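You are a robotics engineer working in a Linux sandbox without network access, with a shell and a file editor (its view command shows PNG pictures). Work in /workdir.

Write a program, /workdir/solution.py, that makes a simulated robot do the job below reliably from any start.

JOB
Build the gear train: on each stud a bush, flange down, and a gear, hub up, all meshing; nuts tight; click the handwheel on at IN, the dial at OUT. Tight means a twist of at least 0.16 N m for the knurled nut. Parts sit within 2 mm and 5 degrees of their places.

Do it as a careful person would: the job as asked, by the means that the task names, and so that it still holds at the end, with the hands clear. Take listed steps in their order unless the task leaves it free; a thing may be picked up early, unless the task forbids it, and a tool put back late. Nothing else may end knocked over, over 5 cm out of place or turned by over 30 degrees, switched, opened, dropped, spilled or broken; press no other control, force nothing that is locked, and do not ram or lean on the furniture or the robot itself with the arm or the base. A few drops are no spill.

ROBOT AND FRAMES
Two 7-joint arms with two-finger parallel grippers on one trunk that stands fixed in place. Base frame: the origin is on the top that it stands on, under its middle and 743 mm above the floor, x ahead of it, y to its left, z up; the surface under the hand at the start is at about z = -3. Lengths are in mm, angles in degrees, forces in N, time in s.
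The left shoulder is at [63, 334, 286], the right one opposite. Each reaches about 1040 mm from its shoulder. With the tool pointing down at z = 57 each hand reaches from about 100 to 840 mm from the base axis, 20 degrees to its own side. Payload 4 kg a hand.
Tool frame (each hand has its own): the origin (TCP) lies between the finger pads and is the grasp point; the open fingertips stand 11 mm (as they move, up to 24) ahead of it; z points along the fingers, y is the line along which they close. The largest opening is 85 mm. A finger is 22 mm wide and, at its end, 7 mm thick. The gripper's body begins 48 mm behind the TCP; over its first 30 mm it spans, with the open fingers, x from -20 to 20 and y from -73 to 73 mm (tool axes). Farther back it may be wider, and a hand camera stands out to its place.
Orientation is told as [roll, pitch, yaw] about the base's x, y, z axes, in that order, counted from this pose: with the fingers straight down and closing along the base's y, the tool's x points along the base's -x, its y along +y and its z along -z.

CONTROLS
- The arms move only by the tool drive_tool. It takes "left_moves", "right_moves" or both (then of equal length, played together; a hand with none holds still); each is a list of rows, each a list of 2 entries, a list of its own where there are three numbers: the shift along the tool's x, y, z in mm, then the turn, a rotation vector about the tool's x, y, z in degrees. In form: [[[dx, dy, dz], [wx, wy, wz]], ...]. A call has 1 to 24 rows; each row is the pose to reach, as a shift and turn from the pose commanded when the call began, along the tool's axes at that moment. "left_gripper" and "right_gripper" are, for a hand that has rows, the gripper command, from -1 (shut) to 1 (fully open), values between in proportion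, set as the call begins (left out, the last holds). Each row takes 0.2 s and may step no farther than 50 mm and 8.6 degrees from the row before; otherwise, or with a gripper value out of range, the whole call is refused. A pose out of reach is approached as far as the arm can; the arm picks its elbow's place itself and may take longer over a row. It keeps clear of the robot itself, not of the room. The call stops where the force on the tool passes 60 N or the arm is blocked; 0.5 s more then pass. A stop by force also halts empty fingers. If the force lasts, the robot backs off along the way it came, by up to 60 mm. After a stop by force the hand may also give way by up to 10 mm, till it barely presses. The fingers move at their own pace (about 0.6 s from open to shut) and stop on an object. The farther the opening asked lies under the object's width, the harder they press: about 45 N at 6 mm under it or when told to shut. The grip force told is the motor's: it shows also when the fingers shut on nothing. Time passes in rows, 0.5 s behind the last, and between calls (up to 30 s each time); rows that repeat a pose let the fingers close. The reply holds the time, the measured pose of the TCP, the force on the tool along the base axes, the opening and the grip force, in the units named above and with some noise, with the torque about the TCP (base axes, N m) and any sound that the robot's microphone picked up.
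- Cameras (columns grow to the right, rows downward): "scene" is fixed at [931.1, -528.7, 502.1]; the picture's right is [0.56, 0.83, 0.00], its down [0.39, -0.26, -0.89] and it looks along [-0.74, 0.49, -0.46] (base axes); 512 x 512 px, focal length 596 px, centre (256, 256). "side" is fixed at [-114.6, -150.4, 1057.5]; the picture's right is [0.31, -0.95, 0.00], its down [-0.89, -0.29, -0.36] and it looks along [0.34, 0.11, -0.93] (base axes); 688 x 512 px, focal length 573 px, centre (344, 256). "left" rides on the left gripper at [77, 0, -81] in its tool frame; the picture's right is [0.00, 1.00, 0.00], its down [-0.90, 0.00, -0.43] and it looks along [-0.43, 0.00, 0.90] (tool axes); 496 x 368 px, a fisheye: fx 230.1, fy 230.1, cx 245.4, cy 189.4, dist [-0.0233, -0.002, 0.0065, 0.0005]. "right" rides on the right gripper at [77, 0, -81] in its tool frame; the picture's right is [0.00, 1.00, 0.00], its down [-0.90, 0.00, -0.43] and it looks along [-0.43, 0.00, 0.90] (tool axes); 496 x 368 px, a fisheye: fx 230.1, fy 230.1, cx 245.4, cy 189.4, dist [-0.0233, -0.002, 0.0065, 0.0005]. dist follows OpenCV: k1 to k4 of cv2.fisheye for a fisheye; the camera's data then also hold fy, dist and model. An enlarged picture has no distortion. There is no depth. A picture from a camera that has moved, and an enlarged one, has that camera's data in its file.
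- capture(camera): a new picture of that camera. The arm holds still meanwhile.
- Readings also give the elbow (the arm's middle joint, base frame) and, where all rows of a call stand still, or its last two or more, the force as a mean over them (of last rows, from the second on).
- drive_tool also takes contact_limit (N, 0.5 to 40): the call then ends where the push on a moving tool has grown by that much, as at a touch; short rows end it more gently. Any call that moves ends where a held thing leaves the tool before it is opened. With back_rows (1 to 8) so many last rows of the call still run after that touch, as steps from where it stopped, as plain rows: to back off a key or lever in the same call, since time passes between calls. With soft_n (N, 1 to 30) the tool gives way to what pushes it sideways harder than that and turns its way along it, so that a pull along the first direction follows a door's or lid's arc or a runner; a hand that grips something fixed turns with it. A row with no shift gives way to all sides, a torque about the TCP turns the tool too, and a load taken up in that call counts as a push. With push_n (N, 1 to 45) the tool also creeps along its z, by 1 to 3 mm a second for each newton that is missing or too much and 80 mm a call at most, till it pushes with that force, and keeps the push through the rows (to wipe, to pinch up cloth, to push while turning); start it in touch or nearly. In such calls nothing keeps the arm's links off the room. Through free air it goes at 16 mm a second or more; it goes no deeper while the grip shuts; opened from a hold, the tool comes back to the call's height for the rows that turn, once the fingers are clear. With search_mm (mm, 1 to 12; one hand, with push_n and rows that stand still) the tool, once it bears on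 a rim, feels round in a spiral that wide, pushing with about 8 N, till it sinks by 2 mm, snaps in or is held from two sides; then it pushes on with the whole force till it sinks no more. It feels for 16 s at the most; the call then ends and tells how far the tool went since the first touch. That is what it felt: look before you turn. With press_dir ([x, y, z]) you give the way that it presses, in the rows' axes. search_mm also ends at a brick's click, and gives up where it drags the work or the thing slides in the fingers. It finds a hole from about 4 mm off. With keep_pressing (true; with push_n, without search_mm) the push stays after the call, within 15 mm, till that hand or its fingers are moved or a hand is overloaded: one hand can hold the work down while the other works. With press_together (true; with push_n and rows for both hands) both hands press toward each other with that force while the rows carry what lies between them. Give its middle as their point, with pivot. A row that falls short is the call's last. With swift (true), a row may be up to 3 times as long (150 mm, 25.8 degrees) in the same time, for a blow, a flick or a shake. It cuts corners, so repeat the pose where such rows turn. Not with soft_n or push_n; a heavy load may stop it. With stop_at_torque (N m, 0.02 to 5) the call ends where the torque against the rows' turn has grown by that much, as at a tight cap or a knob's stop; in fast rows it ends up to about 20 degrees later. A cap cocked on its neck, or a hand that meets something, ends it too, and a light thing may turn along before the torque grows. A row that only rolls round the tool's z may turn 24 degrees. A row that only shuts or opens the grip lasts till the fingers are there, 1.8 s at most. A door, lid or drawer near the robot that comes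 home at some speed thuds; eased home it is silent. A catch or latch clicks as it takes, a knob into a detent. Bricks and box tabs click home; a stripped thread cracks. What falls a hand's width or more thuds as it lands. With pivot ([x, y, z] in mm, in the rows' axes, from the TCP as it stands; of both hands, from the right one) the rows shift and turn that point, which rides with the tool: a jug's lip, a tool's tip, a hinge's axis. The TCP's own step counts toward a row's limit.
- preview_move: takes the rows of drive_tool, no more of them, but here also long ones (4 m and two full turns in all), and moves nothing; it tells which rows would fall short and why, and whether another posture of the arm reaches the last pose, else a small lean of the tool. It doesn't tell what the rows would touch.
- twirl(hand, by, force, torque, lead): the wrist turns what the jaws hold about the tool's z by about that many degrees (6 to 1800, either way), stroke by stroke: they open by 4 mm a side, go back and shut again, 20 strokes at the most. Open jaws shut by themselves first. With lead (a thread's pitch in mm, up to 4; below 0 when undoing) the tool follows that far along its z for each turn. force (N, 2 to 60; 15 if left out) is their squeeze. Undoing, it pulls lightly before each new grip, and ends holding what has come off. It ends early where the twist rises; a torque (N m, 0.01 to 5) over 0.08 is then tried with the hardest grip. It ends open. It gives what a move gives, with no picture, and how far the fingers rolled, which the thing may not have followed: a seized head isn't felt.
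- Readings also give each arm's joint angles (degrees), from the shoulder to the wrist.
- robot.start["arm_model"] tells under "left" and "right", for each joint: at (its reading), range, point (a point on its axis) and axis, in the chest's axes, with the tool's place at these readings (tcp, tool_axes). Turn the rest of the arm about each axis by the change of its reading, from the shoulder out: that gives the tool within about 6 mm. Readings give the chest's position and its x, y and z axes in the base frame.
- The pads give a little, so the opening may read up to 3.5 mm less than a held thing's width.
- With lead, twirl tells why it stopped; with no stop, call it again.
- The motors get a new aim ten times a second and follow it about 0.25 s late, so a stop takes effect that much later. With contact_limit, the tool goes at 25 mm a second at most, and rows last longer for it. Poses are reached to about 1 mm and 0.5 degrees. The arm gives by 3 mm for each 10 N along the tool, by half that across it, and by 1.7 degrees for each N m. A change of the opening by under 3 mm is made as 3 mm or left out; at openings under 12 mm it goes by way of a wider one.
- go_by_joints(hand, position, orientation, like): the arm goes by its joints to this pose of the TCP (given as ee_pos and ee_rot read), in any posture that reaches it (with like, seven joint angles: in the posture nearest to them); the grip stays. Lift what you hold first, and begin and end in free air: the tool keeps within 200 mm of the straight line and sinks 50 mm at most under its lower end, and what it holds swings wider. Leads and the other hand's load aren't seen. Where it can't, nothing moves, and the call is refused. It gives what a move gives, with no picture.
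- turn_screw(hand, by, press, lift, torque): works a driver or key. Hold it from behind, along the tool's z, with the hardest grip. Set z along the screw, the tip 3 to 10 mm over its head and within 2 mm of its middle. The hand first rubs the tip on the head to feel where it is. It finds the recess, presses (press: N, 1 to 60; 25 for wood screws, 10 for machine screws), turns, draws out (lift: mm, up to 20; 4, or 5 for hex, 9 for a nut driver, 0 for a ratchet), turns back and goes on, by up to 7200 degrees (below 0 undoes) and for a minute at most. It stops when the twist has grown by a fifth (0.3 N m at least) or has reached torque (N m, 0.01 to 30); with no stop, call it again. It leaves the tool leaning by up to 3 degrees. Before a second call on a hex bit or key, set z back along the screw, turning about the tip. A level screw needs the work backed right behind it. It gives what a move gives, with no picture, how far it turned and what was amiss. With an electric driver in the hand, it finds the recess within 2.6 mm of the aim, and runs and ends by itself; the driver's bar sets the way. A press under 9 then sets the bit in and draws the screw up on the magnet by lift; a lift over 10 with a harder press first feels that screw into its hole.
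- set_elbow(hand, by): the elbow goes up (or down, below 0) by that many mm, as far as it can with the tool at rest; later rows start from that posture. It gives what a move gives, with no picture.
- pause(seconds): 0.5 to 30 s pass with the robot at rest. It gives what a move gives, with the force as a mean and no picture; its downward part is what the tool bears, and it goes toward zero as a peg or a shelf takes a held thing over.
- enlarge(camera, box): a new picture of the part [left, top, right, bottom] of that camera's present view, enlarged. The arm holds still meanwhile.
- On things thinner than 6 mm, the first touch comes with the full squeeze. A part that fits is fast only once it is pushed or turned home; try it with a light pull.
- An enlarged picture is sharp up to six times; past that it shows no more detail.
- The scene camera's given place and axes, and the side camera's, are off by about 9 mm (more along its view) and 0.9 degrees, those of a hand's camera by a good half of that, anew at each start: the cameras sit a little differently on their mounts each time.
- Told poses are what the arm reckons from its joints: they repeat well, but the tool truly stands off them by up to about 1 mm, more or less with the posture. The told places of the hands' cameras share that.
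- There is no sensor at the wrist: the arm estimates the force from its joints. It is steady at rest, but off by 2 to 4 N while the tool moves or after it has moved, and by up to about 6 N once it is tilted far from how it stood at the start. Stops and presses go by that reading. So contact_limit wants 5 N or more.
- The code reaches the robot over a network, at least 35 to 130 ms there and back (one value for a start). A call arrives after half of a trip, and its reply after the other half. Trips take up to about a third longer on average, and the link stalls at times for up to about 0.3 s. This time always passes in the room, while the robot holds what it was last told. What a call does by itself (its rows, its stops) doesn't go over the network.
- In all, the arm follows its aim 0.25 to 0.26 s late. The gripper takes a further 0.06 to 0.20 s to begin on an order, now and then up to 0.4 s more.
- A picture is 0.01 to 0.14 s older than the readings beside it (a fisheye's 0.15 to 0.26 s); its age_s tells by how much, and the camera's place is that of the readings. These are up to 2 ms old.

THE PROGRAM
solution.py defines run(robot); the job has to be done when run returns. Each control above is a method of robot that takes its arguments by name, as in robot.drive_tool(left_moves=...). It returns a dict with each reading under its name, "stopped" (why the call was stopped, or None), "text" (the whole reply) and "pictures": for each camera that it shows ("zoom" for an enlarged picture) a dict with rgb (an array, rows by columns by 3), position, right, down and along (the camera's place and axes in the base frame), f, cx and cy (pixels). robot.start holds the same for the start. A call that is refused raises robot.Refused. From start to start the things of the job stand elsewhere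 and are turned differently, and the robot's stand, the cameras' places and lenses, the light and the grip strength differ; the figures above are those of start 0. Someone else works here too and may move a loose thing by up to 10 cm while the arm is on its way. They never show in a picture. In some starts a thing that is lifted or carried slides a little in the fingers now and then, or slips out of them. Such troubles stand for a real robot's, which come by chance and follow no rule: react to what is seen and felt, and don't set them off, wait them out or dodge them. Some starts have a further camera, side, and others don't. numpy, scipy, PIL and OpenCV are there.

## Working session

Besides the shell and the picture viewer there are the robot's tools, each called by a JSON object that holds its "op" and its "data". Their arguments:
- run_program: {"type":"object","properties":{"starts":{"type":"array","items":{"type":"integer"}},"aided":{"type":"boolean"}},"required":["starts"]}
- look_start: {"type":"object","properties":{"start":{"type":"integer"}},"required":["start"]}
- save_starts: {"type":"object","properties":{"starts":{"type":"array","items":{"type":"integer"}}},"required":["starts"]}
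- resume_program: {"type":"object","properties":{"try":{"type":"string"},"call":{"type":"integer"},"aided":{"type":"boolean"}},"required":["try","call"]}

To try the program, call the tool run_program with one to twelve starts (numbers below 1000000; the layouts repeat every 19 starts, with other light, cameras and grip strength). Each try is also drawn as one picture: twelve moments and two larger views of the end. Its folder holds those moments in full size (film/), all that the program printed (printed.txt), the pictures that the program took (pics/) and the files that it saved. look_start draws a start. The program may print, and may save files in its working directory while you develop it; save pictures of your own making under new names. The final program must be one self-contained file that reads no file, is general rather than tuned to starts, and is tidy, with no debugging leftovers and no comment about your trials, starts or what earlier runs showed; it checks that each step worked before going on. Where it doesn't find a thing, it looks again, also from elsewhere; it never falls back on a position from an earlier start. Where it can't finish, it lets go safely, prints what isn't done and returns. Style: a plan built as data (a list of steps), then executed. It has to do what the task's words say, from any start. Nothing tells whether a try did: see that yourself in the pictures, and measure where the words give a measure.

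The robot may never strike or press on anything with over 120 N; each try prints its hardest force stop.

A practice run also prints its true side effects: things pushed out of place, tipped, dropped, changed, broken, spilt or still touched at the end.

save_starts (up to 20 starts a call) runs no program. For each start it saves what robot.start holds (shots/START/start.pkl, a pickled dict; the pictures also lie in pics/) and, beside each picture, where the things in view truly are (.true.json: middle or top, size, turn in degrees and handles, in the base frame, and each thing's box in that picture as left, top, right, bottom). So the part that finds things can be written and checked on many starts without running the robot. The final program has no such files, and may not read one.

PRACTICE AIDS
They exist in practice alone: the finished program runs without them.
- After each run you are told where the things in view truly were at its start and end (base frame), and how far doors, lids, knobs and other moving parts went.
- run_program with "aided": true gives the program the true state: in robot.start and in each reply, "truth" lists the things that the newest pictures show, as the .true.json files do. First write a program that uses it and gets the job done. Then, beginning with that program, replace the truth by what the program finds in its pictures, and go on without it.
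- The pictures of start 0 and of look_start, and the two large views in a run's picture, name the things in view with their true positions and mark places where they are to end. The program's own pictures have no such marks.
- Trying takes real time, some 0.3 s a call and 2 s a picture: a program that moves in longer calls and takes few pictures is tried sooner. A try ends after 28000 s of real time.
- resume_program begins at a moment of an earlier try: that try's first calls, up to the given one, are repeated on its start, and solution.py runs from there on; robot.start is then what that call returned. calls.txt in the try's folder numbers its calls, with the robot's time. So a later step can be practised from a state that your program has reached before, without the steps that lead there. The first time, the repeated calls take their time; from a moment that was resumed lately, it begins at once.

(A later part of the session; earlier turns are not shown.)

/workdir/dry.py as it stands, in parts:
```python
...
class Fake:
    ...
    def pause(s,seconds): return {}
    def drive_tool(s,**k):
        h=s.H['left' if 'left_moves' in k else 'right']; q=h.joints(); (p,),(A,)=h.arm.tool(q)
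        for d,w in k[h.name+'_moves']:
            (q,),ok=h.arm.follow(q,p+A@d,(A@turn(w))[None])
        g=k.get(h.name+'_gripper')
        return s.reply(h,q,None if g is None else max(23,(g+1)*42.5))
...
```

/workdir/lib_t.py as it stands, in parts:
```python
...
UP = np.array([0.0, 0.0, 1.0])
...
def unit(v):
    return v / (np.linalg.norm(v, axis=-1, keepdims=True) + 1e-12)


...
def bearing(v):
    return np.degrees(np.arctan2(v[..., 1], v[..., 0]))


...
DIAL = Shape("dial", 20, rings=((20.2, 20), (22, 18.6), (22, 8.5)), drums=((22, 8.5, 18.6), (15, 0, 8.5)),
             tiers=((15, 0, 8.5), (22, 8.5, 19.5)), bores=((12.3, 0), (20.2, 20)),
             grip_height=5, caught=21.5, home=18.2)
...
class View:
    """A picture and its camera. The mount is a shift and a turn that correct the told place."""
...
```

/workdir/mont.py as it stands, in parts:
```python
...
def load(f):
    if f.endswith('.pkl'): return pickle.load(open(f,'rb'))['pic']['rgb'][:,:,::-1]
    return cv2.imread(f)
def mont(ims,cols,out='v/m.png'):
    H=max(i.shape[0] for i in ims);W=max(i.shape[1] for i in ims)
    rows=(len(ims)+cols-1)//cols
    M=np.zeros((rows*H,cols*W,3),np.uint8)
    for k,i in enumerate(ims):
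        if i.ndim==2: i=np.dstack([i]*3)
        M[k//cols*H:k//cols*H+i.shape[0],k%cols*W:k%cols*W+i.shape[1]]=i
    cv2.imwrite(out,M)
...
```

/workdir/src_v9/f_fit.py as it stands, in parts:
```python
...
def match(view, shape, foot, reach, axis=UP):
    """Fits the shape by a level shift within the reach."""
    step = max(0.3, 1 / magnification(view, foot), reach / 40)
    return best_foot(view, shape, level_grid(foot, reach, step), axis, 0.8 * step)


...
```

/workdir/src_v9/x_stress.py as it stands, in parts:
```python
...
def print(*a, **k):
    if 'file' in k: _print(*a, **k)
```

{"op": "resume_program", "data": {"try": "049_start252", "call": 1029, "aided": true}}

```text
start 252: the program crashed; ended at 2004 s after 1 calls; force stops 0; side effects: cg dial is still touched; picture: runs/050_start252/film.png
truly, at the start (base frame, mm): gear bush middle [378.0, 593.0, 4.0], turned -12.0 degrees; smallest train gear middle [104.0, 96.0, 2.0], turned 112.0 degrees; gear bush middle [465.0, 354.0, 4.0], turned 32.0 degrees; large train gear middle [97.0, -127.0, 2.0], turned -48.0 degrees; gear bush middle [508.0, 432.0, 4.0], turned 143.0 degrees; small train gear middle [193.0, 500.0, 2.0], turned 133.0 degrees; gear bush middle [17.0, 91.0, 4.0], turned 45.0 degrees; largest train gear middle [201.0, 400.0, 2.0], turned 106.0 degrees; gear bush middle [405.0, -96.0, 4.0], turned 165.0 degrees; medium train gear middle [343.0, -121.0, 2.0], turned 12.0 degrees; knurled nut middle [355.0, 528.0, -1.0], turned 124.0 degrees; knurled nut middle [405.0, -39.0, -1.0], turned 94.0 degrees; knurled nut middle [469.0, 190.0, -1.0], turned 16.0 degrees; handwheel middle [394.0, 447.0, 13.0], turned -38.0 degrees; dial middle [152.0, -256.0, 1.0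], turned 74.0 degrees; pen pot middle [563.0, 715.0, 40.0], turned -89.0 degrees
truly, at the end (base frame, mm): gear bush middle [245.0, 82.0, 28.0], turned -118.0 degrees; smallest train gear middle [244.0, 262.0, 29.0], turned 114.0 degrees; gear bush middle [263.0, 222.0, 28.0], turned 11.0 degrees; large train gear middle [263.0, 223.0, 29.0], turned 35.0 degrees; gear bush middle [266.0, 135.0, 28.0], turned 58.0 degrees; small train gear middle [239.0, 180.0, 29.0], turned 65.0 degrees; gear bush middle [243.0, 262.0, 28.0], turned 25.0 degrees; largest train gear middle [266.0, 135.0, 29.0], turned 129.0 degrees; gear bush middle [238.0, 180.0, 28.0], turned -155.0 degrees; medium train gear middle [245.0, 82.0, 29.0], turned -50.0 degrees; knurled nut middle [265.0, 135.0, 48.0], turned 36.0 degrees; knurled nut middle [239.0, 180.0, 48.0], turned 94.0 degrees; knurled nut middle [262.0, 222.0, 48.0], turned 48.0 degrees; handwheel middle [244.0, 262.0, 55.0], turned -53.0 degrees; dial middle [244.0, 81.0, 45.0], turned 120.0 degrees
start left [246.7, 83.8, 62.7] [-0.2, 0.2, -136.2] [2.5, 0.1, 1.2] 43.3 None stopped in row 4 (left hand): the force on the tool changed by as much as was asked; the commanded pose now lies on the row's line, as far along as the tool got [('ain gear', [245.0, 82.0, 29.0], [18.0, 41.0], 2), ('dial', [244.0, 81.0, 45.0], [34.0, 56.0], 2)]
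Traceback (most recent call last):
  File "solution.py", line 7, in run
    show('start',s); show('cap',robot.capture(camera=h))
                     ~~~~^^^^^^^^^^^^^^^^^^^^^^^^^^^^^^^
  File "solution.py", line 5, in show
    p=np.array(o[h+'_ee_pos'])
               ~^^^^^^^^^^^^^
KeyError: 'left_ee_pos'
```

```bash
cd /workdir && cp final_v4.py solution.py; grep -h -A14 "===== dial\|===== handwheel" runs/0*/log.txt | grep "lower 16" | sed 's/.*lower 16.2//' | awk -F'[][]' '{print $2}' | awk '{print $3}' | sort -n | tr '\n' ' '
```

```text
  17.88 18.34 18.46 18.52 18.59 18.64 18.68 18.7 18.77 18.84 18.93 18.94 18.94 18.98 19. 19.03 19.1 19.12 19.14 19.18 19.29 19.33 19.33 19.34 19.34 19.35 19.38 19.44 19.52 19.54 19.63 19.64 19.73 19.78 19.79 19.86 19.9 19.91 19.92 19.95 20.08 20.3 
```

```bash
cd /workdir && cat > exp_dial.py <<'E'
import numpy as np
def run(robot):
    s=robot.start; h=min(('left','right'),key=lambda h:s[h+'_ee_pos'][2])
    def show(tag,o):
        p=np.array(o[h+'_ee_pos'])
        print(tag,h,o[h+'_ee_pos'],o[h+'_ee_rot'],o[h+'_contact_force'],o[h+'_width'],{a:b for a,b in o.items() if b is not None and not a.startswith(('left_','right_','chest','text','clock','truth','pictures','arm_model'))},[(t['name'][-8:],t['centre'],t['foot_top_z'],t['tilt']) for t in o.get('truth',[]) if np.linalg.norm((p-t['centre'])[:2])<15 and 'bush' not in t['name']])
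    show('start',s)
    if s[h+'_width']<46 and s[h+'_grasp_force']>10:
        for r in (2.5,4): show('search',robot.drive_tool(**{h+'_moves':[[[0,0,0],[0,0,0]]]},push_n=14,search_mm=r))
    else: show('pause',robot.pause(seconds=.5))
E
cp exp_dial.py solution.py; grep -h "search\|felt\|feel" runs/0*/log.txt | sed 's/^\[[^]]*\]//' | sed 's/[-0-9.]\+/N/g' | sort | uniq -c | sort -rn | head -12 | cut -c1-420; grep -n "middle" src/h_see.py
```

```text
     23  search clock: N
      1  search [ N  N N]
17:    cell.middle, cell.yaw = grid[best[1:]] - PLATE_HEIGHT * UP, yaws[best[0]]
21:    """Tool poses that put the target in the middle of the hand's picture."""
35:    places, axes = view_poses(hand, cell.middle + 55 * UP + aside * heading(cell.yaw),
42:    row = cell.middle + 55 * UP + np.linspace(-100, 100, 9)[:, None] * heading(cell.yaw)
52:    grid, yaws = level_grid(cell.middle + PLATE_HEIGHT * UP, 220, 2), cell.yaw + np.arange(-6, 6.5, 0.5)
58:    cell.middle, cell.yaw = grid[best[2:]] - PLATE_HEIGHT * UP, yaws[best[1]]
71:    grid = level_grid(cell.middle + PLATE_HEIGHT * UP, 130, 1)
138:            overview = hand.close_up(cell.middle + PLATE_HEIGHT * UP, 170)
156:    hand.studs, cell.middle[2] = feet, feet[0, 2] - PLATE_HEIGHT
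179:    grid = level_grid(np.r_[view.place[:2], cell.middle[2] + 10], 520, 2.5)
220:    spots = level_grid(cell.middle + 10 * UP, 760, 20).reshape(-1, 3)
303:    for hand in overlook(cell, cell.middle, 350, height):
331:    place = np.r_[place[:2], cell.middle[2] + 32]
342:        return np.min([points[..., 2] - cell.middle[2]] + [solid.distance(points) for solid in things], 0)
344:    score, middle, axis, shape = max((fit_anyhow(views, shape, place, reach, clearance) + (shape,)
346:    note("examine" if len(views) > 1 else "   spot", place, shape.name, score, middle, axis, true_at(middle)); [keep(f"round{k}", v, place=place, name=shape.name, middle=middle, axis=axis, parts=[_part(p) for p in cell.parts], bench=cell.middle[2]) for k, v in enumerate(views) if len(views) > 1]
348:    part = Part(shape, middle - shape.middle * axis, axis)
349:    for floor in cell.middle[2] + np.array([0, PLATE_HEIGHT]):
358:    suspects = [(40, cell.middle + x * heading(cell.yaw) + 35 * UP) for x in (-105, -35, 35, 105)]
359:    suspects += [(120, np.r_[part.foot[:2], cell.middle[2] + 12])
371:        if 0.18 < score < 0.45 and apart(part.middle(), examined[-1]) > 25:
372:            part, score = identify(cell, walk_round(cell, part.middle()), part.middle(), 0)
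```

{"op": "resume_program", "data": {"try": "049_start252", "call": 1025, "aided": true}}

```text
start 252: the program ran to its end; ended at 2002 s after 2 calls; force stops 0; side effects: cg dial is still touched; picture: runs/051_start252/film.png
truly, at the start (base frame, mm): gear bush middle [378.0, 593.0, 4.0], turned -12.0 degrees; smallest train gear middle [104.0, 96.0, 2.0], turned 112.0 degrees; gear bush middle [465.0, 354.0, 4.0], turned 32.0 degrees; large train gear middle [97.0, -127.0, 2.0], turned -48.0 degrees; gear bush middle [508.0, 432.0, 4.0], turned 143.0 degrees; small train gear middle [193.0, 500.0, 2.0], turned 133.0 degrees; gear bush middle [17.0, 91.0, 4.0], turned 45.0 degrees; largest train gear middle [201.0, 400.0, 2.0], turned 106.0 degrees; gear bush middle [405.0, -96.0, 4.0], turned 165.0 degrees; medium train gear middle [343.0, -121.0, 2.0], turned 12.0 degrees; knurled nut middle [355.0, 528.0, -1.0], turned 124.0 degrees; knurled nut middle [405.0, -39.0, -1.0], turned 94.0 degrees; knurled nut middle [469.0, 190.0, -1.0], turned 16.0 degrees; handwheel middle [394.0, 447.0, 13.0], turned -38.0 degrees; dial middle [152.0, -256.0, 1.0], turned 74.0 degrees; pen pot middle [563.0, 715.0, 40.0], turned -89.0 degrees
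truly, at the end (base frame, mm): gear bush middle [245.0, 82.0, 28.0], turned -118.0 degrees; smallest train gear middle [244.0, 262.0, 29.0], turned 114.0 degrees; gear bush middle [263.0, 222.0, 28.0], turned 11.0 degrees; large train gear middle [263.0, 223.0, 29.0], turned 35.0 degrees; gear bush middle [266.0, 135.0, 28.0], turned 58.0 degrees; small train gear middle [239.0, 180.0, 29.0], turned 65.0 degrees; gear bush middle [243.0, 262.0, 28.0], turned 25.0 degrees; largest train gear middle [266.0, 135.0, 29.0], turned 129.0 degrees; gear bush middle [238.0, 180.0, 28.0], turned -155.0 degrees; medium train gear middle [245.0, 82.0, 29.0], turned -50.0 degrees; knurled nut middle [265.0, 135.0, 48.0], turned 36.0 degrees; knurled nut middle [239.0, 180.0, 48.0], turned 94.0 degrees; knurled nut middle [262.0, 222.0, 48.0], turned 48.0 degrees; handwheel middle [244.0, 262.0, 55.0], turned -53.0 degrees; dial middle [243.0, 82.0, 45.0], turned 120.0 degrees
start left [244.7, 81.3, 67.4] [0.0, 0.3, -134.9] [1.8, -0.2, -0.2] 43.5 {'stopped': "stopped in row 5 (left hand): the force on the tool changed by as much as was asked; the commanded pose now lies on the row's line, as far along as the tool got", "left joints allow a turn about the tool's z of": [360.0, -150.0], 'stopped in row 5 (left hand)': "the force on the tool changed by as much as was asked; the commanded pose now lies on the row's line, as far along as the tool got"} [('ain gear', [245.0, 82.0, 29.0], [18.0, 39.0], 0), ('dial', [242.0, 79.0, 49.0], [39.0, 60.0], 1)]
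search left [246.5, 84.6, 63.7] [0.5, -0.5, -135.0] [1.8, -0.3, 4.1] 43.3 {'stopped': 'stopped in row 1 (left hand): it sank and bears again, or is held from two sides; the commanded pose is now the measured one', "left joints allow a turn about the tool's z of": [360.0, -150.0], 'the left tool went since the first touch': [1.7, 3.7, -4.0], 'stopped in row 1 (left hand)': 'it sank and bears again, or is held from two sides; the commanded pose is now the measured one'} [('ain gear', [244.0, 82.0, 29.0], [18.0, 40.0], 1), ('dial', [244.0, 82.0, 46.0], [34.0, 58.0], 4)]
search left [245.8, 84.6, 62.8] [0.9, 0.2, -136.0] [15.7, 3.5, 4.4] 43.3 {"left joints allow a turn about the tool's z of": [360.0, -150.0], 'the left tool went since the first touch': [-0.6, -0.1, -0.6]} [('ain gear', [245.0, 82.0, 29.0], [17.0, 42.0], 3), ('dial', [243.0, 82.0, 45.0], [34.0, 57.0], 3)]
```

{"op": "resume_program", "data": {"try": "049_start253", "call": 707, "aided": true}}

```text
start 253: the program ran to its end; ended at 1062 s after 2 calls; force stops 1, the hardest at 67 N; side effects: cg gear is still touched; picture: runs/052_start253/film.png
truly, at the start (base frame, mm): gear bush middle [635.0, 179.0, 6.0], turned -135.0 degrees; smallest train gear middle [172.0, -31.0, 4.0], turned -80.0 degrees; gear bush middle [569.0, -96.0, 6.0], turned -139.0 degrees; large train gear middle [214.0, -173.0, 4.0], turned 166.0 degrees; gear bush middle [219.0, -97.0, 6.0], turned 111.0 degrees; small train gear middle [721.0, 88.0, 4.0], turned 159.0 degrees; gear bush middle [274.0, 109.0, 6.0], turned -48.0 degrees; largest train gear middle [694.0, -241.0, 4.0], turned 89.0 degrees; gear bush middle [-2.0, -148.0, 6.0], turned -5.0 degrees; medium train gear middle [304.0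, -151.0, 4.0], turned -158.0 degrees; knurled nut middle [363.0, 127.0, 2.0], turned -90.0 degrees; knurled nut middle [688.0, -86.0, 2.0], turned 166.0 degrees; knurled nut middle [90.0, -65.0, 2.0], turned 132.0 degrees; handwheel middle [421.0, 186.0, 15.0], turned -113.0 degrees; dial middle [200.0, -310.0, 4.0], turned -79.0 degrees
truly, at the end (base frame, mm): gear bush middle [359.0, -6.0, 30.0], turned -144.0 degrees; smallest train gear middle [325.0, -43.0, 28.0], turned -50.0 degrees; gear bush middle [401.0, 26.0, 30.0], turned 150.0 degrees; large train gear middle [446.0, 7.0, 31.0], turned -139.0 degrees; gear bush middle [446.0, 7.0, 30.0], turned -178.0 degrees; small train gear middle [401.0, 26.0, 31.0], turned 0.0 degrees; gear bush middle [483.0, 30.0, 30.0], turned -69.0 degrees; largest train gear middle [360.0, -5.0, 31.0], turned -180.0 degrees; gear bush middle [44.0, -71.0, 6.0], turned -13.0 degrees; medium train gear middle [303.0, 6.0, 28.0], turned -172.0 degrees; knurled nut middle [363.0, 127.0, 2.0], turned -90.0 degrees; knurled nut middle [688.0, -86.0, 2.0], turned 166.0 degrees; knurled nut middle [90.0, -65.0, 2.0], turned 132.0 degrees; handwheel middle [421.0, 186.0, 15.0], turned -113.0 degrees; dial middle [200.0, -310.0, 4.0], turned -79.0 degrees
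start left [308.8, 6.5, 51.0] [0.0, -0.1, -8.9] [-1.3, 2.5, 10.0] 23.2 {"left joints allow a turn about the tool's z of": [100.0, -360.0], 'stops so far': '1, the hardest at 67 N'} [('ain gear', [306.0, 6.0, 28.0], [18.0, 39.0], 0)]
search left [304.6, 10.6, 51.2] [0.0, -0.4, -6.2] [0.8, 1.8, 4.0] 23.2 {"left joints allow a turn about the tool's z of": [100.0, -360.0], 'the left tool went since the first touch': [-4.1, 4.6, 0.1], 'stops so far': '1, the hardest at 67 N'} [('ain gear', [302.0, 11.0, 28.0], [18.0, 39.0], 0)]
search left [305.6, 6.1, 51.1] [-0.1, -0.4, -7.1] [3.4, 2.0, 5.1] 23.2 {"left joints allow a turn about the tool's z of": [100.0, -360.0], 'the left tool went since the first touch': [1.0, -4.6, 0.0], 'stops so far': '1, the hardest at 67 N'} [('ain gear', [303.0, 6.0, 28.0], [18.0, 39.0], 0)]
```

```bash
cd /workdir && cp final_v4.py solution.py
```

```text
(no output)
```

```bash
cd /workdir && cat src/d_view.py && sed -n 60,175p src/h_see.py && cat t_rep5.py | head -60
```

```text
# ---------------------------------------------------------------- pictures

class View:
    """A picture and its camera. The mount is a shift and a turn that correct the told place."""

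    def __init__(self, picture, mount=None):
        self.rgb = np.asarray(picture["rgb"], np.float32)
        self.size = np.array(self.rgb.shape[1::-1])
        self.f = np.array([picture["f"], picture.get("fy", picture["f"])])
        self.centre = np.array([picture["cx"], picture["cy"]])
        self.lens = np.r_[1, picture["dist"]][::-1] if picture.get("model") == "fisheye" else None
        told = np.column_stack([picture["right"], picture["down"], picture["along"]])
        self.told = np.array(picture["position"], float), Rotation.from_matrix(told).as_matrix()
        self.remount(np.zeros(6) if mount is None else mount)

    def remount(self, mount):
        self.place = self.told[0] + self.told[1] @ mount[:3]
        self.axes = self.told[1] @ turn(mount[3:6])
        return self

    def pixels(self, points):
        local = (np.asarray(points, float) - self.place) @ self.axes
        if self.lens is None:
            return self.centre + self.f * local[..., :2] / np.maximum(local[..., 2:], 1e-3)
        angle = np.arctan2(np.hypot(local[..., :1], local[..., 1:2]), local[..., 2:])
        return self.centre + self.f * unit(local[..., :2]) * angle * np.polyval(self.lens, angle ** 2)

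    def shows(self, points, border=0):
        pixels = self.pixels(points)
        inside = ((pixels >= border) & (pixels < self.size - 1 - border)).all(-1)
        return inside & (unit(points - self.place) @ self.axes[:, 2] > 0.5)

    def colours(self, points):
        return sample(self.rgb, self.pixels(points))


def sample(image, pixels):
    """The image's values at an array of pixel places."""
    flat = np.asarray(pixels, np.float32).reshape(-1, np.atleast_2d(pixels).shape[-2], 2)
    values = cv2.remap(image, flat, None, cv2.INTER_LINEAR, borderMode=cv2.BORDER_REPLICATE)
    return values.reshape(pixels.shape[:-1] + image.shape[2:])


def level_grid(centre, reach, step):
    """Points on a level square about the centre; x grows along a row, y along a column."""
    line = np.arange(-round(reach / step), round(reach / step) + 1) * step
    x, y = np.meshgrid(line, line)
    return np.asarray(centre, float) + np.dstack([x, y, np.zeros_like(x)])


def tint(rgb, a, b):
    """How much colour channel a outweighs channel b, from -1 to 1."""
    return (rgb[..., a] - rgb[..., b]) / (rgb[..., a] + rgb[..., b] + 10)


def peak(values):
    return np.unravel_index(np.argmax(values), values.shape)




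def glints(view, grid):
    """How much each point of a 1 mm grid looks like a stud's top: a spot brighter than all round it."""
    rgb, ring = view.colours(grid), np.abs(apart(level_grid(UP, 9, 1), UP) - 8) < 1
    steel = np.log(rgb[..., 0] + rgb[..., 2] + 20)
    return ndimage.gaussian_filter(steel, 1.5) - ndimage.percentile_filter(steel, 80, footprint=ring)


def rough_studs(cell, view):
    """The studs' feet, from where their tops show against the bare plate."""
    grid = level_grid(cell.middle + PLATE_HEIGHT * UP, 130, 1)
    local = cell.on_bench(grid)
    spots, tops = glints(view, grid) * (np.abs(local[..., 0]) < 110) * (np.abs(local[..., 1] - 7) < 39), []
    for _ in STUDS:
        spot = grid[peak(spots)]
        spots[apart(grid, spot) < 26] = 0
        tops.append(spot + (view.place - spot) * 30 / (view.place - spot)[2])
    return np.array(sorted(tops, key=lambda top: cell.on_bench(top)[0])) - 30 * UP


def drift(view, tops):
    """How far the whole row of studs shows beside where it is expected."""
    shifts = level_grid([0, 0, 0], 60, 1)
    votes = sum(ndimage.maximum_filter(glints(view, top + shifts), 7).clip(0, 0.25) for top in tops)
    note("votes", np.array([ndimage.gaussian_filter(votes, 3).max(), (ndimage.gaussian_filter(votes, 3) * (apart(shifts, shifts[peak(ndimage.gaussian_filter(votes, 3))]) > 15)).max()]), shifts[peak(ndimage.gaussian_filter(votes, 3))])
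    return shifts[peak(ndimage.gaussian_filter(votes, 3))]


def sightings_in(looks, mount, feet, reach):
    """Yields the close-ups that show their stud within the reach, with its top's pixel and the scale."""
    for k, view in looks:
        foot, score = match(view.remount(mount), STUDS[k], feet[k], reach)
        if score > 0.42:
            top = refine(view, STUDS[k], foot)[0] + STUDS[k].height * UP
            yield k, view, view.pixels(top), magnification(view, top)


def adjust(sightings, feet):
    """The camera mount and the stud feet that fit the sightings, and the sightings that agree."""
    def unpack(values):
        return np.c_[values[7:].reshape(-1, 2), np.full(len(feet), values[6])]

    def misses(values):
        tops = unpack(values) + [stud.height * UP for stud in STUDS]
        return np.reshape([(view.remount(values[:6]).pixels(tops[k]) - pixel) / scale
                           for k, view, pixel, scale in sightings], (-1, 2))

    values = start = np.r_[np.zeros(6), feet[0, 2], feet[:, :2].ravel()]
    spread = np.r_[4, 4, 7, [0.5] * 3, 6, [20] * 2 * len(feet)]
    for loss, scale in (("soft_l1", 2), ("cauchy", 6)):
        values = least_squares(lambda v: np.r_[misses(v).ravel() / 0.25, (v - start) / spread],
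                               values, loss=loss, f_scale=scale).x
    good = np.linalg.norm(misses(values), axis=1) < 2.5
    return values[:6], unpack(values), list(itertools.compress(sightings, good))


def train_for(feet):
    """The order of the gears: they mesh where the studs stand apart by the sum of their pitch radii
    and a little play."""
    spans = apart(feet[1:], feet[:-1]) - 0.6

    def misfit(train):
        return np.abs([a.teeth + b.teeth for a, b in itertools.pairwise(train)] - spans).max()

    best = min(itertools.permutations(GEARS), key=misfit)
    if misfit(best) > 1.5:
        raise Trouble("no order of the gears fits the studs")
    return best


def measure_studs(cell, side):
    """Sights the studs from several sides, which also tells how the camera sits on its mount."""
    hand, sides, looks, sightings = cell.hands[side], [], [], []
    hand.mount = np.zeros(6)
    for stance in ((320, 0), (240, 0), (190, 0), (190, -70), (240, 70), (190, -70), (190, 70), (190, 0)):
        sides.append(face_board(cell, hand, sides, *stance))
        if len(sides) == 1:
            overview = hand.close_up(cell.middle + PLATE_HEIGHT * UP, 170)
            hand.mount = square_up(cell, overview, np.c_[-30:31:10] * [0, 0, 1, 0, 0, 0])
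            feet = rough_studs(cell, overview.remount(hand.mount))
        tops, view = feet + [stud.height * UP for stud in STUDS], hand.look()
        shift = drift(view, tops)
        shown = np.flatnonzero(view.shows(tops + shift, 20) & ~cell.hidden(view, tops + shift, margin=5))
        new = [(k, hand.close_up(tops[k] + shift, 30)) for k in shown]
        looks += new
        sightings += sightings_in(new, hand.mount, feet + shift, 12)
        hand.mount, feet, _ = adjust(sightings, feet)
        note("stance", len(looks), len(sightings), len(_), hand.mount)
    for reach in (10, 4):
        hand.mount, feet, good = adjust(list(sightings_in(looks, hand.mount, feet, reach)), feet)
    note("calibrated", variety([view.axes for _, view, *_ in good]), hand.name, hand.mount, feet.ravel(), apart(feet[1:], feet[:-1]), len(looks), len(good), None if cell.other(hand).studs is None else np.abs(feet - cell.other(hand).studs).max(0))
    if (np.bincount([k for k, *_ in good], minlength=len(STUDS)).min() < 3 or len(good) < 0.7 * len(looks)
            or variety([view.axes for _, view, *_ in good])[0] < 0.6):
        raise Trouble("the studs were not seen well enough")
    cell.train = train_for(feet)
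    hand.studs, cell.middle[2] = feet, feet[0, 2] - PLATE_HEIGHT
    square_up(cell, overview, [hand.mount])


def compare_hands(cell):
    """Both hands have to find the studs in the same places; till they do, they measure in turn."""
    if cell.attempt:
        measure_studs(cell, cell.attempt % 2)
    if np.abs(cell.hands[0].studs - cell.hands[1].studs).max() > 4:
        raise Trouble("the hands disagree on where the studs are")


def open_bench(cell, points):
    """Which points lie over the bench top where a loose part can be."""
    local = np.abs(cell.on_bench(points))[..., :2]
    taken = (local < PLINTH_HALF + 7).all(-1) | (local < (170, 16)).all(-1)
    for solid in (TRUNK[0], *TRUNK[-2:]):
        taken |= solid.distance(points * [1, 1, 0]) < 8
    return (local < BENCH_HALF - 12).all(-1) & ~taken

import glob,pickle,json
from lib_t import *
def fit(S,m,feet,use):
    K=np.array([s[0] for s in S]); P=np.array([s[1][0] for s in S]); A=np.array([s[1][1] for s in S]); U=np.array([s[2] for s in S])
    H=np.array([s.height for s in STUDS]); E=unit(U)*np.arctan(np.linalg.norm(U,axis=1))[:,None]
    def res(v):
        e=v[17:]*use
        tops=np.c_[v[7:17].reshape(5,2),v[6]+H][K]; place=P+A@v[:3]; ax=A@turn(v[3:6]); L=np.einsum('ni,nij->nj',tops-place,ax)
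        th=np.arctan2(np.hypot(L[:,0],L[:,1]),L[:,2])[:,None]; F=unit(L[:,:2])*th*(1+e[0]/100+e[3]/100*th**2)+e[1:3]/230
        return ((F-E)*np.linalg.norm(L,axis=1)[:,None])
    x0=np.r_[np.zeros(6),feet[0,2],feet[:,:2].ravel(),np.zeros(4)]; sp=np.r_[4,4,7,.5,.5,.5,6,[20]*10,2,4,4,2]
    r=least_squares(lambda v:np.r_[res(v).ravel()/.25,(v-x0)/sp],x0); return r.x,np.sqrt((res(r.x)**2).sum(1).mean())
for f in sorted(glob.glob('v/cal_*.pkl')):
    C=pickle.load(open(f,'rb')); O=[[fit(*c,np.array(u)) for u in ([0,0,0,0],[1,0,0,0],[1,1,1,1])] for c in C]
    print(f[-7:-4],end=' ')
    for o in O: print(np.array([a[1] for a in o]),o[1][0][17].round(1),o[2][0][17:].round(1),end=' | ')
    print(np.array([np.abs(a[0]-b[0])[6:17].max() for a,b in zip(*O)]))
```

```bash
cd /workdir && cat > t_times.py <<'E'
import sys,glob,re
for r in sys.argv[1:]:
  for d in sorted(glob.glob(f'runs/{r}*')):
    L=[l.split() for l in open(d+'/calls.txt') if l[0].isdigit()]
    T=[float(l[1]) for l in L]; C=[l[3][:2] for l in L]; out=[]
    for i in range(5,len(L)-8):
        if C[i-3:i+1]==['pr','dr','pa','en'] and C[i+1:i+5]==['dr']*4 and C[i+5] in('dr','tw'):
            D=[]
            for j in range(i+1,i+8):
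                if C[j]!='dr': break
                D.append(T[j]-T[j-1])
            k=next((k for k,x in enumerate(D) if x>1.75),0)
            out.append(f"[{i+1}:"+','.join(f'{x:.0f}' for x in D[k:k+4])+']' if D[k+1]>2.2 else '.')
    print(d[5:],''.join(out))
E
python t_times.py 045 046 047 049
```

```text
045_start224 ...............
045_start225 ...............
045_start226 ...............
045_start227 .................
045_start228 .................
045_start229 .......[454:4,17,2,1][503:4,8,2,1]......
045_start230 .....[371:3,17,2,1][470:4,17,2,1]........
045_start231 ....[357:2,5,1,2]..........
045_start232 ........[531:4,17,2,1][591:3,17,2,1].....
045_start233 .[285:4,4,1,1]..............[1164:2,11,1,7]
045_start234 ...............
045_start235 ...[325:3,10,1,1][359:2,3,1,1]...........
046_start236 ....
046_start237 ..[277:3,8,1,1]..[383:2,17,2,1].........
046_start238 ................
046_start239 .....[338:2,17,2,1].........
046_start240 ....[327:2,4,1,1][358:2,9,2,1][403:4,9,2,1]........
046_start241 ...............
046_start242 ...............
047_start243 .......[436:4,17,2,1].......
047_start244 ..........[553:2,17,2,1]....
047_start245 .................
047_start246 ........[488:4,17,2,1]..[662:2,3,1,1]...
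047_start247 ......[413:2,17,2,1].........
047_start248 .................
047_start249 ...............
047_start250 ........[513:4,17,2,1].......
047_start251 .....[377:3,17,2,1]........[831:2,2,1,1]
047_start255 ...[388:2,6,1,1].....[622:4,12,2,1][668:2,2,6,2].......
049_start252 ..[312:2,6,1,1]....[612:2,4,1,1].......[1054:2,8,2,6].
049_start253 ........[582:4,17,2,1]..[746:2,7,2,1]......
049_start254 .......[510:4,17,2,1].......
049_start256 ...........[633:2,17,2,2]....
049_start257 ......[434:4,17,2,1].[517:4,9,2,1]........
049_start258 ..........[680:3,17,2,1].....
049_start259 ...............
049_start260 ..[275:2,5,1,1]............
049_start261 ...............
```

```bash
cd /workdir && cat > t_252.py <<'E'
import json,glob
from lib_t import *
from mont import mont
def V(r,n):
    f=glob.glob(f'runs/{r}/pics/{n}_*.png')[0]; d=json.load(open(f[:-3]+'json')); d['rgb']=cv2.imread(f)[:,:,::-1]; return View(d)
ims=[]
for n in (1072,1077,1085,1105,1110,1117,1136,1142,1149):
    v=V('049_start252',n); ax=v.axes[:,2]
    best=None
    for dz in np.arange(90,175,2.):
        z=v.place[2]-dz; c=v.place+ax*((z+13-v.place[2])/ax[2])-13*UP
        foot,s=match(v,DIAL,c,8)
        if best is None or s>best[0]: best=(s,foot,c)
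    s,foot,c=best; x=-unit(ax*[1,1,0]); y=np.cross(-UP,x)
    print(n,v.place,ax,'yaw',bearing(-x).round(1),'score',round(s,2),foot,'rel cam',np.array([(foot-v.place)@x,(foot-v.place)@y,(foot-v.place)[2]]),'rel aim',((foot-c)@x).round(1))
    if n in (1077,1085,1110,1117,1142,1149): ims.append(cv2.resize(np.uint8(v.rgb[:,:,::-1]),(400,400)))
mont([ims[i] for i in (0,2,4,1,3,5)],3,'v/m252.png')
E
python t_252.py; sed -n 1,120p src/f_fit.py
```

```text
1072 [ 229.4 -257.4  154.8] [-0.43  0.01 -0.9 ] yaw 179.3 score 0.37 [ 154.45 -255.07    0.8 ] rel cam [ -74.97   -1.4  -154.  ] rel aim -8.1
1077 [ 232.2 -253.1   99.7] [-0.43 -0.   -0.9 ] yaw -180.0 score 0.11 [ 187.16 -250.42    9.7 ] rel cam [-45.04  -2.7  -90.  ] rel aim -8.1
1085 [298.4 136.1 161.1] [-0.3  -0.31 -0.9 ] yaw -134.8 score 0.1 [271.38  94.42  49.1 ] rel cam [ -48.62   10.18 -112.  ] rel aim -1.3
1105 [516.9  -0.4 155.4] [-0.43  0.   -0.9 ] yaw 179.6 score 0.27 [448.59  -0.62  15.4 ] rel cam [ -68.31    0.65 -140.  ] rel aim -8.1
1110 [514.5  -3.8 100.3] [-0.43  0.   -0.9 ] yaw 179.6 score 0.09 [475.64   2.45  10.3 ] rel cam [-38.9   -5.98 -90.  ] rel aim -2.4
1117 [207.9  18.2 161.6] [ 0.21  0.37 -0.9 ] yaw 60.0 score 0.12 [237.66  79.62  15.6 ] rel cam [ -68.07    4.9  -146.  ] rel aim -5.5
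1136 [372.7 -38.7 154.8] [ 0.37  0.21 -0.9 ] yaw 29.8 score 0.4 [436.24   0.02   6.8 ] rel cam [ -74.38    2.   -148.  ] rel aim -9.8
1142 [374.4 -37.6  99.8] [ 0.38  0.22 -0.9 ] yaw 29.8 score 0.07 [435.7   -0.89 -48.2 ] rel cam [ -71.44    1.37 -148.  ] rel aim -6.7
1149 [190.1  29.6 161. ] [ 0.31  0.31 -0.9 ] yaw 44.8 score 0.11 [241.12  83.67   9.  ] rel cam [ -74.3     2.35 -152.  ] rel aim -7.4
# ---------------------------------------------------------------- fitting round shapes

def outline(shape, foot, axis, eye, count=72):
    """Points on the shape's edges that show from the eye, from its foot, and their directions."""
    sight = eye - foot
    across = unit(np.cross(axis, sight + [1e-3, 2e-3, 0]))
    angles = np.linspace(0, 2 * np.pi, count, endpoint=False)[:, None]
    spokes = np.cos(angles) * across + np.sin(angles) * np.cross(axis, across)
    points = [radius * spokes + height * axis for radius, height in shape.rings]
    directions = [np.cross(axis, spokes)] * len(points)
    slant = np.linalg.norm(np.cross(axis, unit(sight)))
    for (radius, low, high), side in itertools.product(shape.drums, (-1, 1)):
        heights = np.linspace(low, high, int((high - low) * slant * count / (6 * radius)) + 2)[1:-1]
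        points.append(side * radius * across + heights[:, None] * axis)
        directions.append(np.tile(axis, (len(heights), 1)))
    points, directions = np.vstack(points), np.vstack(directions)
    rays = points[:, None] + unit(sight - points)[:, None] * np.geomspace(0.7, 45, 24)[:, None]
    height, radial = rays @ axis, np.linalg.norm(np.cross(rays, axis), axis=-1)
    shown = np.ones(len(points), bool)
    for radius, low, high in shape.drums:
        shown &= ~((radial < radius - 0.02) & (height > low) & (height < high)).any(1)
    return points[shown], directions[shown]


def in_picture(view, points, directions):
    """Pixel places of edge points and the normals of the edges there."""
    pixels = view.pixels(points)
    along = unit(view.pixels(points + 0.1 * directions) - pixels)
    return pixels, along[:, ::-1] * [1, -1]


def magnification(view, place):
    """Pixels to the mm at a place, along the picture's less stretched direction."""
    across = unit(np.cross(place - view.place, view.axes[:, 2] + [1e-3, 0, 0]))
    return float(np.linalg.norm(view.pixels(place + across) - view.pixels(place)))


def slopes(view, blur):
    """Products of the colour gradients (xx, yy, xy); a step to twice the light gives about 0.5."""
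    image = cv2.GaussianBlur(np.log(view.rgb + 25), (0, 0), blur)
    gx, gy = (cv2.Sobel(image, cv2.CV_32F, *order) * (2.5 * blur / 8) for order in ((1, 0), (0, 1)))
    return np.dstack([(gx * gx).mean(2), (gy * gy).mean(2), (gx * gy).mean(2)]).astype(np.float32)


def across_edge(products, normals):
    x, y = normals[..., 0], normals[..., 1]
    return products[..., 0] * x * x + products[..., 1] * y * y + 2 * products[..., 2] * x * y


def agreement(products, normals):
    """1 where a clear edge runs as expected, -1 where it runs across, 0 where there is none."""
    total = products[..., 0] + products[..., 1]
    return (2 * across_edge(products, normals) - total) / (total + 0.07 ** 2)


def best_foot(view, shape, feet, axis=UP, blur=0.2):
    """The one among these feet at which the shape fits the picture best, and its score."""
    feet = feet.reshape(-1, 3)
    middle = feet.mean(0)
    products = slopes(view, max(1.0, blur * magnification(view, middle)))
    points, directions = outline(shape, middle, axis, view.place, 40)
    normals = in_picture(view, middle + points, directions)[1]
    scores = agreement(sample(products, view.pixels(feet[:, None] + points)), normals).mean(1)
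    best = np.argmax(scores * view.shows(feet + points.mean(0)))
    return feet[best], float(scores[best])


def match(view, shape, foot, reach, axis=UP):
    """Fits the shape by a level shift within the reach."""
    step = max(0.3, 1 / magnification(view, foot), reach / 40)
    return best_foot(view, shape, level_grid(foot, reach, step), axis, 0.8 * step)


def match_along(view, shape, foot, axis, low, high):
    """Fits the shape by a shift along its axis, with a little play across the line of sight."""
    along, aside = combinations(np.arange(low, high, 0.25), np.arange(-1.6, 1.7, 0.2))
    across = unit(np.cross(axis, view.place - foot))
    return best_foot(view, shape, foot + np.c_[along] * axis + np.c_[aside] * across, axis)


def refine(view, shape, foot, axis=UP, sink=0.01, tilt=0.01):
    """Pulls the outline onto the edges next to it; the foot's height and the axis may give by
    about sink and tilt. Returns foot, axis and the share of the outline that lies on edges."""
    scale = magnification(view, foot)
    products = slopes(view, max(1.0, 0.13 * scale))
    pivot = shape.rings[0][1] * axis
    spread = np.array([5, 5, sink, tilt, tilt, tilt])
    change = np.zeros(6)

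    def moved(points, by):
        return foot + by[:3] + pivot + (points - pivot) @ turn(by[3:]).T

    points, directions = outline(shape, foot, axis, view.place)
    for reach in (0.8, 0.5, 0.35):
        pixels, normals = in_picture(view, moved(points, change), directions @ turn(change[3:]).T)
        offsets = np.linspace(-1, 1, 41) * max(reach * scale, 2)
        strips = sample(products, pixels[:, None] + offsets[:, None] * normals[:, None])
        strength = ndimage.gaussian_filter1d(across_edge(strips, normals[:, None]), 2, axis=1)
        best = strength.argmax(1)
        trust = agreement(strips[np.arange(len(best)), best], normals).clip(0) * (best % 40 > 0)
        edges = pixels + offsets[best, None] * normals

        def misses(by):
            return np.sum((view.pixels(moved(points, by)) - edges) * normals, 1) / scale

        change = least_squares(lambda by: np.r_[trust * misses(by) / 0.12, np.tile(by / spread, 9) / 3],
                               change, loss="soft_l1", x_scale=np.minimum(spread, 1)).x
    share = np.mean((trust > 0.25) & (np.abs(misses(change)) < max(0.25, 1 / scale)))
    return moved(np.zeros(3), change), turn(change[3:]) @ axis, float(share)


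# ---------------------------------------------------------------- fitting a part that lies anyhow

def coloured(rgb, shape):
    """Which of these colours a part of this shape can have."""
    tints = np.stack([tint(rgb, 0, 1), tint(rgb, 1, 2)], -1)
    low, high = np.transpose(shape.tints)
    return np.float32(((tints > low) & (tints < high)).all(-1))
```

```bash
cd /workdir && sed -i 's|z=v.place\[2\]-dz; c=v.place+ax\*((z+13-v.place\[2\])/ax\[2\])-13\*UP|ray=v.axes@np.r_[(v.size/2-v.centre)/v.f,1]; z=v.place[2]-dz; c=v.place+ray*((z+13-v.place[2])/ray[2])-13*UP|; s|match(v,DIAL,c,8)|match(v,DIAL,c,14)|; s|np.arange(90,175,2.)|np.arange(98,175,1.)|' t_252.py && python t_252.py
```

```text
1072 [ 229.4 -257.4  154.8] [-0.43  0.01 -0.9 ] yaw 179.3 score 0.8 [ 144.84 -254.88  -12.2 ] rel cam [ -84.58   -1.46 -167.  ] rel aim 2.1
1077 [ 232.2 -253.1   99.7] [-0.43 -0.   -0.9 ] yaw -180.0 score 0.69 [ 144.06 -253.82  -12.3 ] rel cam [ -88.14    0.68 -112.  ] rel aim 8.0
1085 [298.4 136.1 161.1] [-0.3  -0.31 -0.9 ] yaw -134.8 score 0.79 [236.65  72.57  48.1 ] rel cam [ -88.59    0.93 -113.  ] rel aim 5.2
1105 [516.9  -0.4 155.4] [-0.43  0.   -0.9 ] yaw 179.6 score 0.82 [428.44  -4.14 -11.6 ] rel cam [ -88.43    4.29 -167.  ] rel aim -1.7
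1110 [514.5  -3.8 100.3] [-0.43  0.   -0.9 ] yaw 179.6 score 0.72 [428.93  -4.26 -11.7 ] rel cam [ -85.57    1.06 -112.  ] rel aim 8.7
1117 [207.9  18.2 161.6] [ 0.21  0.37 -0.9 ] yaw 60.0 score 0.84 [249.48  92.49  49.6 ] rel cam [ -85.13    1.09 -112.  ] rel aim 5.1
1136 [372.7 -38.7 154.8] [ 0.37  0.21 -0.9 ] yaw 29.8 score 0.92 [448.39   6.43 -11.2 ] rel cam [ -88.11    1.52 -166.  ] rel aim -1.3
1142 [374.4 -37.6  99.8] [ 0.38  0.22 -0.9 ] yaw 29.8 score 0.8 [448.42   5.64 -11.2 ] rel cam [ -85.72    0.7  -111.  ] rel aim 9.6
1149 [190.1  29.6 161. ] [ 0.31  0.31 -0.9 ] yaw 44.8 score 0.83 [250.32  90.64  50.  ] rel cam [ -85.74    0.8  -111.  ] rel aim 5.7
```

View /workdir/v/m252.png

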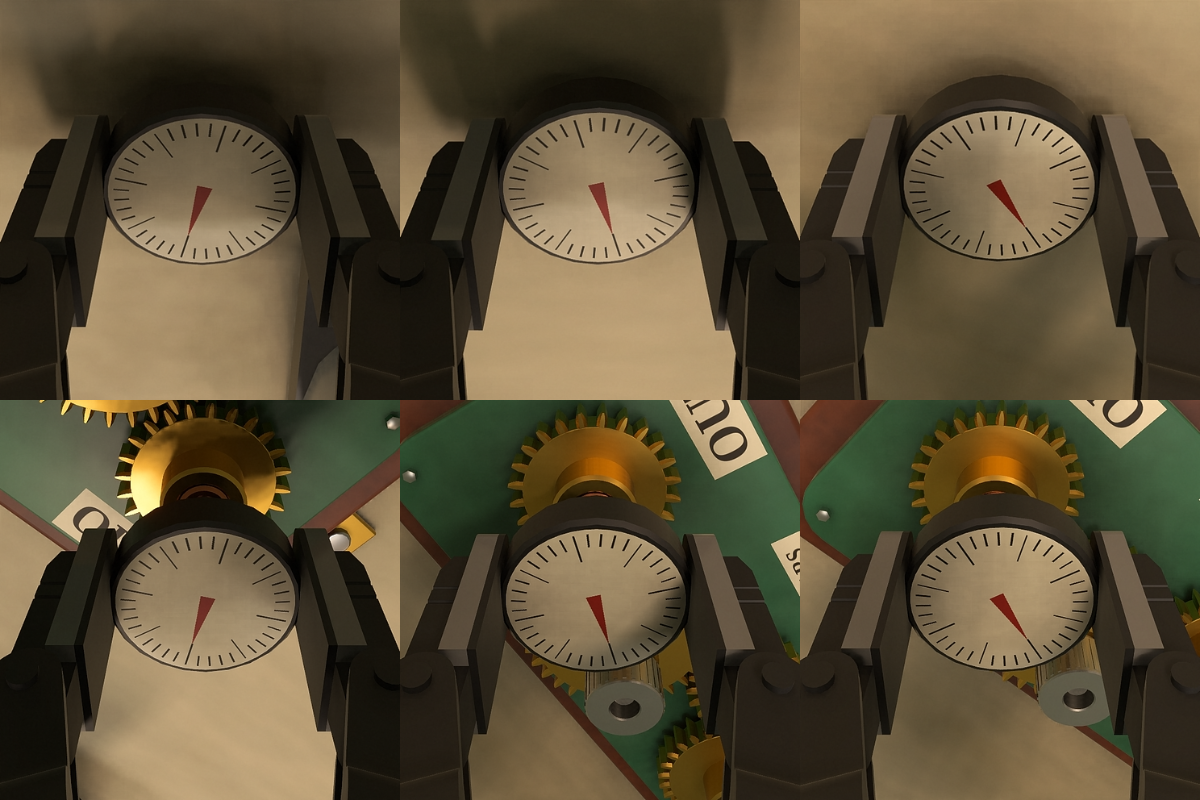

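```bash
cd /workdir && cat t_replay.py; echo ------; cat t_rep4.py; echo -----; cat runs/049_start252/pics/1077_zoom.json; echo; cat runs/049_start252/pics/000_left.json; echo; cat runs/049_start252/pics/000_right.json; sed -n 18,58p src/h_see.py
```

```text
import sys,time,pickle
from zooms import *
import lib_t
from lib_t import *
from dry import Fake
LOG=[]
lib_t.note=lambda *a:LOG.append(a)
def groups(run):
    F=sorted(glob.glob(f'{run}/pics/*zoom.png'),key=lambda f:int(f.split('/')[-1].split('_')[0]))[:100]; G=[];last=None
    for f in F:
        p=np.array(json.load(open(f[:-4]+'.json'))['position'])
        if last is None or np.abs(p-last).max()>3 or len(G[-1])>=(6 if len(G) in (1,8) else 5): G.append([])
        G[-1].append(f); last=p
    G=G[:14]; G.insert(8,G[7][1:]); G.insert(1,G[0][1:]); return G
def replay(run,extra=0,seed=0):
    r=Fake(0); r.start=dict(r.start,pictures={f.split('_')[-1][:-4]:pic(f) for f in glob.glob(f'{run}/pics/000_*.png')})
    cell=Cell(r); cell.hidden=lambda v,p,*a,**k:np.zeros(np.shape(p)[:-1],bool); find_board(cell)
    G=groups(run); rng=np.random.default_rng(seed); S={}
    def face(cell,hand,*a):
        S['P']=[pic(f) for f in G.pop(0)]
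        for d in S['P']:
            v=View(d,S['e']); d.update(position=v.place,right=v.axes[:,0],down=v.axes[:,1],along=v.axes[:,2])
        return v.axes
    def off(d,hand,top):
        v=View(d,hand.mount); return np.linalg.norm(v.pixels(top)-v.size/2)/magnification(v,top)
    lib_t.face_board=face
    out=[]
    for side,hand in enumerate(cell.hands):
        S['e']=extra*rng.normal(0,[3,3,6,.4,.4,.4])
        class Lens:
            def shows(s,tops,b):
                from scipy.optimize import linear_sum_assignment as lsa
                key=(run,side,len(G))
                if key not in A: A[key]=lsa(np.array([[off(d,hand,t)**2 for t in tops] for d in S['P']]))[1]
                S['P']=[S['P'][i] for i in np.argsort(A[key])]
                return np.isin(range(5),A[key])
        hand.outlook=lambda *a:Lens()
        hand.close_up=lambda *a:View(S['P'].pop(0),hand.mount)
        try: measure_studs(cell,side); ok=1
        except Trouble as e: ok=str(e)
        l=LOG[-1]; out.append((ok,l[1][:2].round(1),l[3].round(1),l[6],l[7],l[8]))
    return cell,out
A={}
if __name__=='__main__':
    for run in sys.argv[1:]:
        c0,o=replay(run); print(run[5:],*o[0][:5],'|',*o[1],flush=True)
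        for seed in (1,):
            try:
                c,o=replay(run,1.0,seed+hash(run)%1000); print('      stress',[(a[0],a[4]) for a in o],[None if h.studs is None else np.abs(h.studs-g.studs).max().round(2) for h,g in zip(c.hands,c0.hands)],flush=True)
            except Exception as e: print('   exc',repr(e))
------
from t_replay import *
adj=lib_t.adjust; T=[]
def spy(s,g):
    o=adj(s,g); T.append(([(k,v.told,(p-v.centre)/v.f) for k,v,p,sc in o[2]],o[0],o[1])); return o
lib_t.adjust=spy
for run in sys.argv[1:]:
    T.clear()
    try: replay(run); pickle.dump([T[9],T[19]],open(f'v/cal_{run[5:]}.pkl','wb'))
    except Exception as e: print(run,e)
-----
{"position": [232.2, -253.1, 99.7], "right": [-0.0029, -1.0, 0.0016], "down": [-0.9016, 0.0033, 0.4326], "along": [-0.4326, -0.0002, -0.9017], "f": 696.1, "cx": 245.4, "cy": 14.5, "age_s": 0.174}
{"position": [366.0, 553.6, 358.1], "right": [-0.0048, 1.0, 0.0013], "down": [0.904, 0.0038, 0.4275], "along": [0.4275, 0.0032, -0.904], "f": 230.1, "cx": 245.4, "cy": 189.4, "fy": 230.1, "dist": [-0.0233, -0.002, 0.0065, 0.0005], "model": "fisheye", "age_s": 0.189}
{"position": [294.5, 49.2, 430.1], "right": [-0.0005, 1.0, 0.0004], "down": [0.9027, 0.0002, 0.4303], "along": [0.4303, 0.0006, -0.9027], "f": 230.1, "cx": 245.4, "cy": 189.4, "fy": 230.1, "dist": [-0.0233, -0.002, 0.0065, 0.0005], "model": "fisheye", "age_s": 0.198}

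def view_poses(hand, target, yaws, leans, distances):
    """Tool poses that put the target in the middle of the hand's picture."""
    axes = tool_axes(yaws, leans)
    return target - apply(axes, hand.eye[0] + distances[:, None] * hand.eye[1][:, 2]), axes


def variety(turns):
    """How much a set of tool orientations differs, in its three main directions."""
    offsets = np.vstack(turns - np.mean(turns, 0))
    return np.linalg.eigvalsh(offsets.T @ offsets)


def face_board(cell, hand, earlier, distance, aside):
    """Looks at the board: first from above, then from where it differs most from the earlier looks."""
    yaws, leans, distances = combinations(np.arange(0, 360, 30), [0, 25, 50], [190, 240, 320])
    places, axes = view_poses(hand, cell.middle + 55 * UP + aside * heading(cell.yaw),
                              cell.yaw + yaws, leans, distances)
    costs = np.abs(distances - distance) / 2 + cell.whim(len(yaws))
    if not earlier:
        costs += 2 * np.abs(leans - 25) + 80 * np.abs(heading(yaws)[:, 0])
    else:
        costs -= [150 * np.log(variety(earlier + [one]) + 0.03) @ [1, 0.3, 0.3] for one in axes]
    row = cell.middle + 55 * UP + np.linspace(-100, 100, 9)[:, None] * heading(cell.yaw)
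    ways = cell.ways(hand, places[:, None], axes, costs)
    for way in ways:
        lens = hand.outlook(way.places[0], way.axes[0])
        way.cost += 15 * cell.hidden(lens, row, hand, way.postures[0], 7).sum()
    return cell.enter(ways, "look at the board").axes[0]


def square_up(cell, view, mounts):
    """Corrects the board's place by a picture from above; returns the camera mount that fits best."""
    grid, yaws = level_grid(cell.middle + PLATE_HEIGHT * UP, 220, 2), cell.yaw + np.arange(-6, 6.5, 0.5)
    scores = np.array([board_scores(view.remount(mount), grid, view.shows(grid), yaws) for mount in mounts])
    best = peak(scores)
    note("square", scores.max((1, 2, 3)))
    if scores[best] < 0.5:
        raise Trouble("the board does not show from above")
    cell.middle, cell.yaw = grid[best[2:]] - PLATE_HEIGHT * UP, yaws[best[1]]
```

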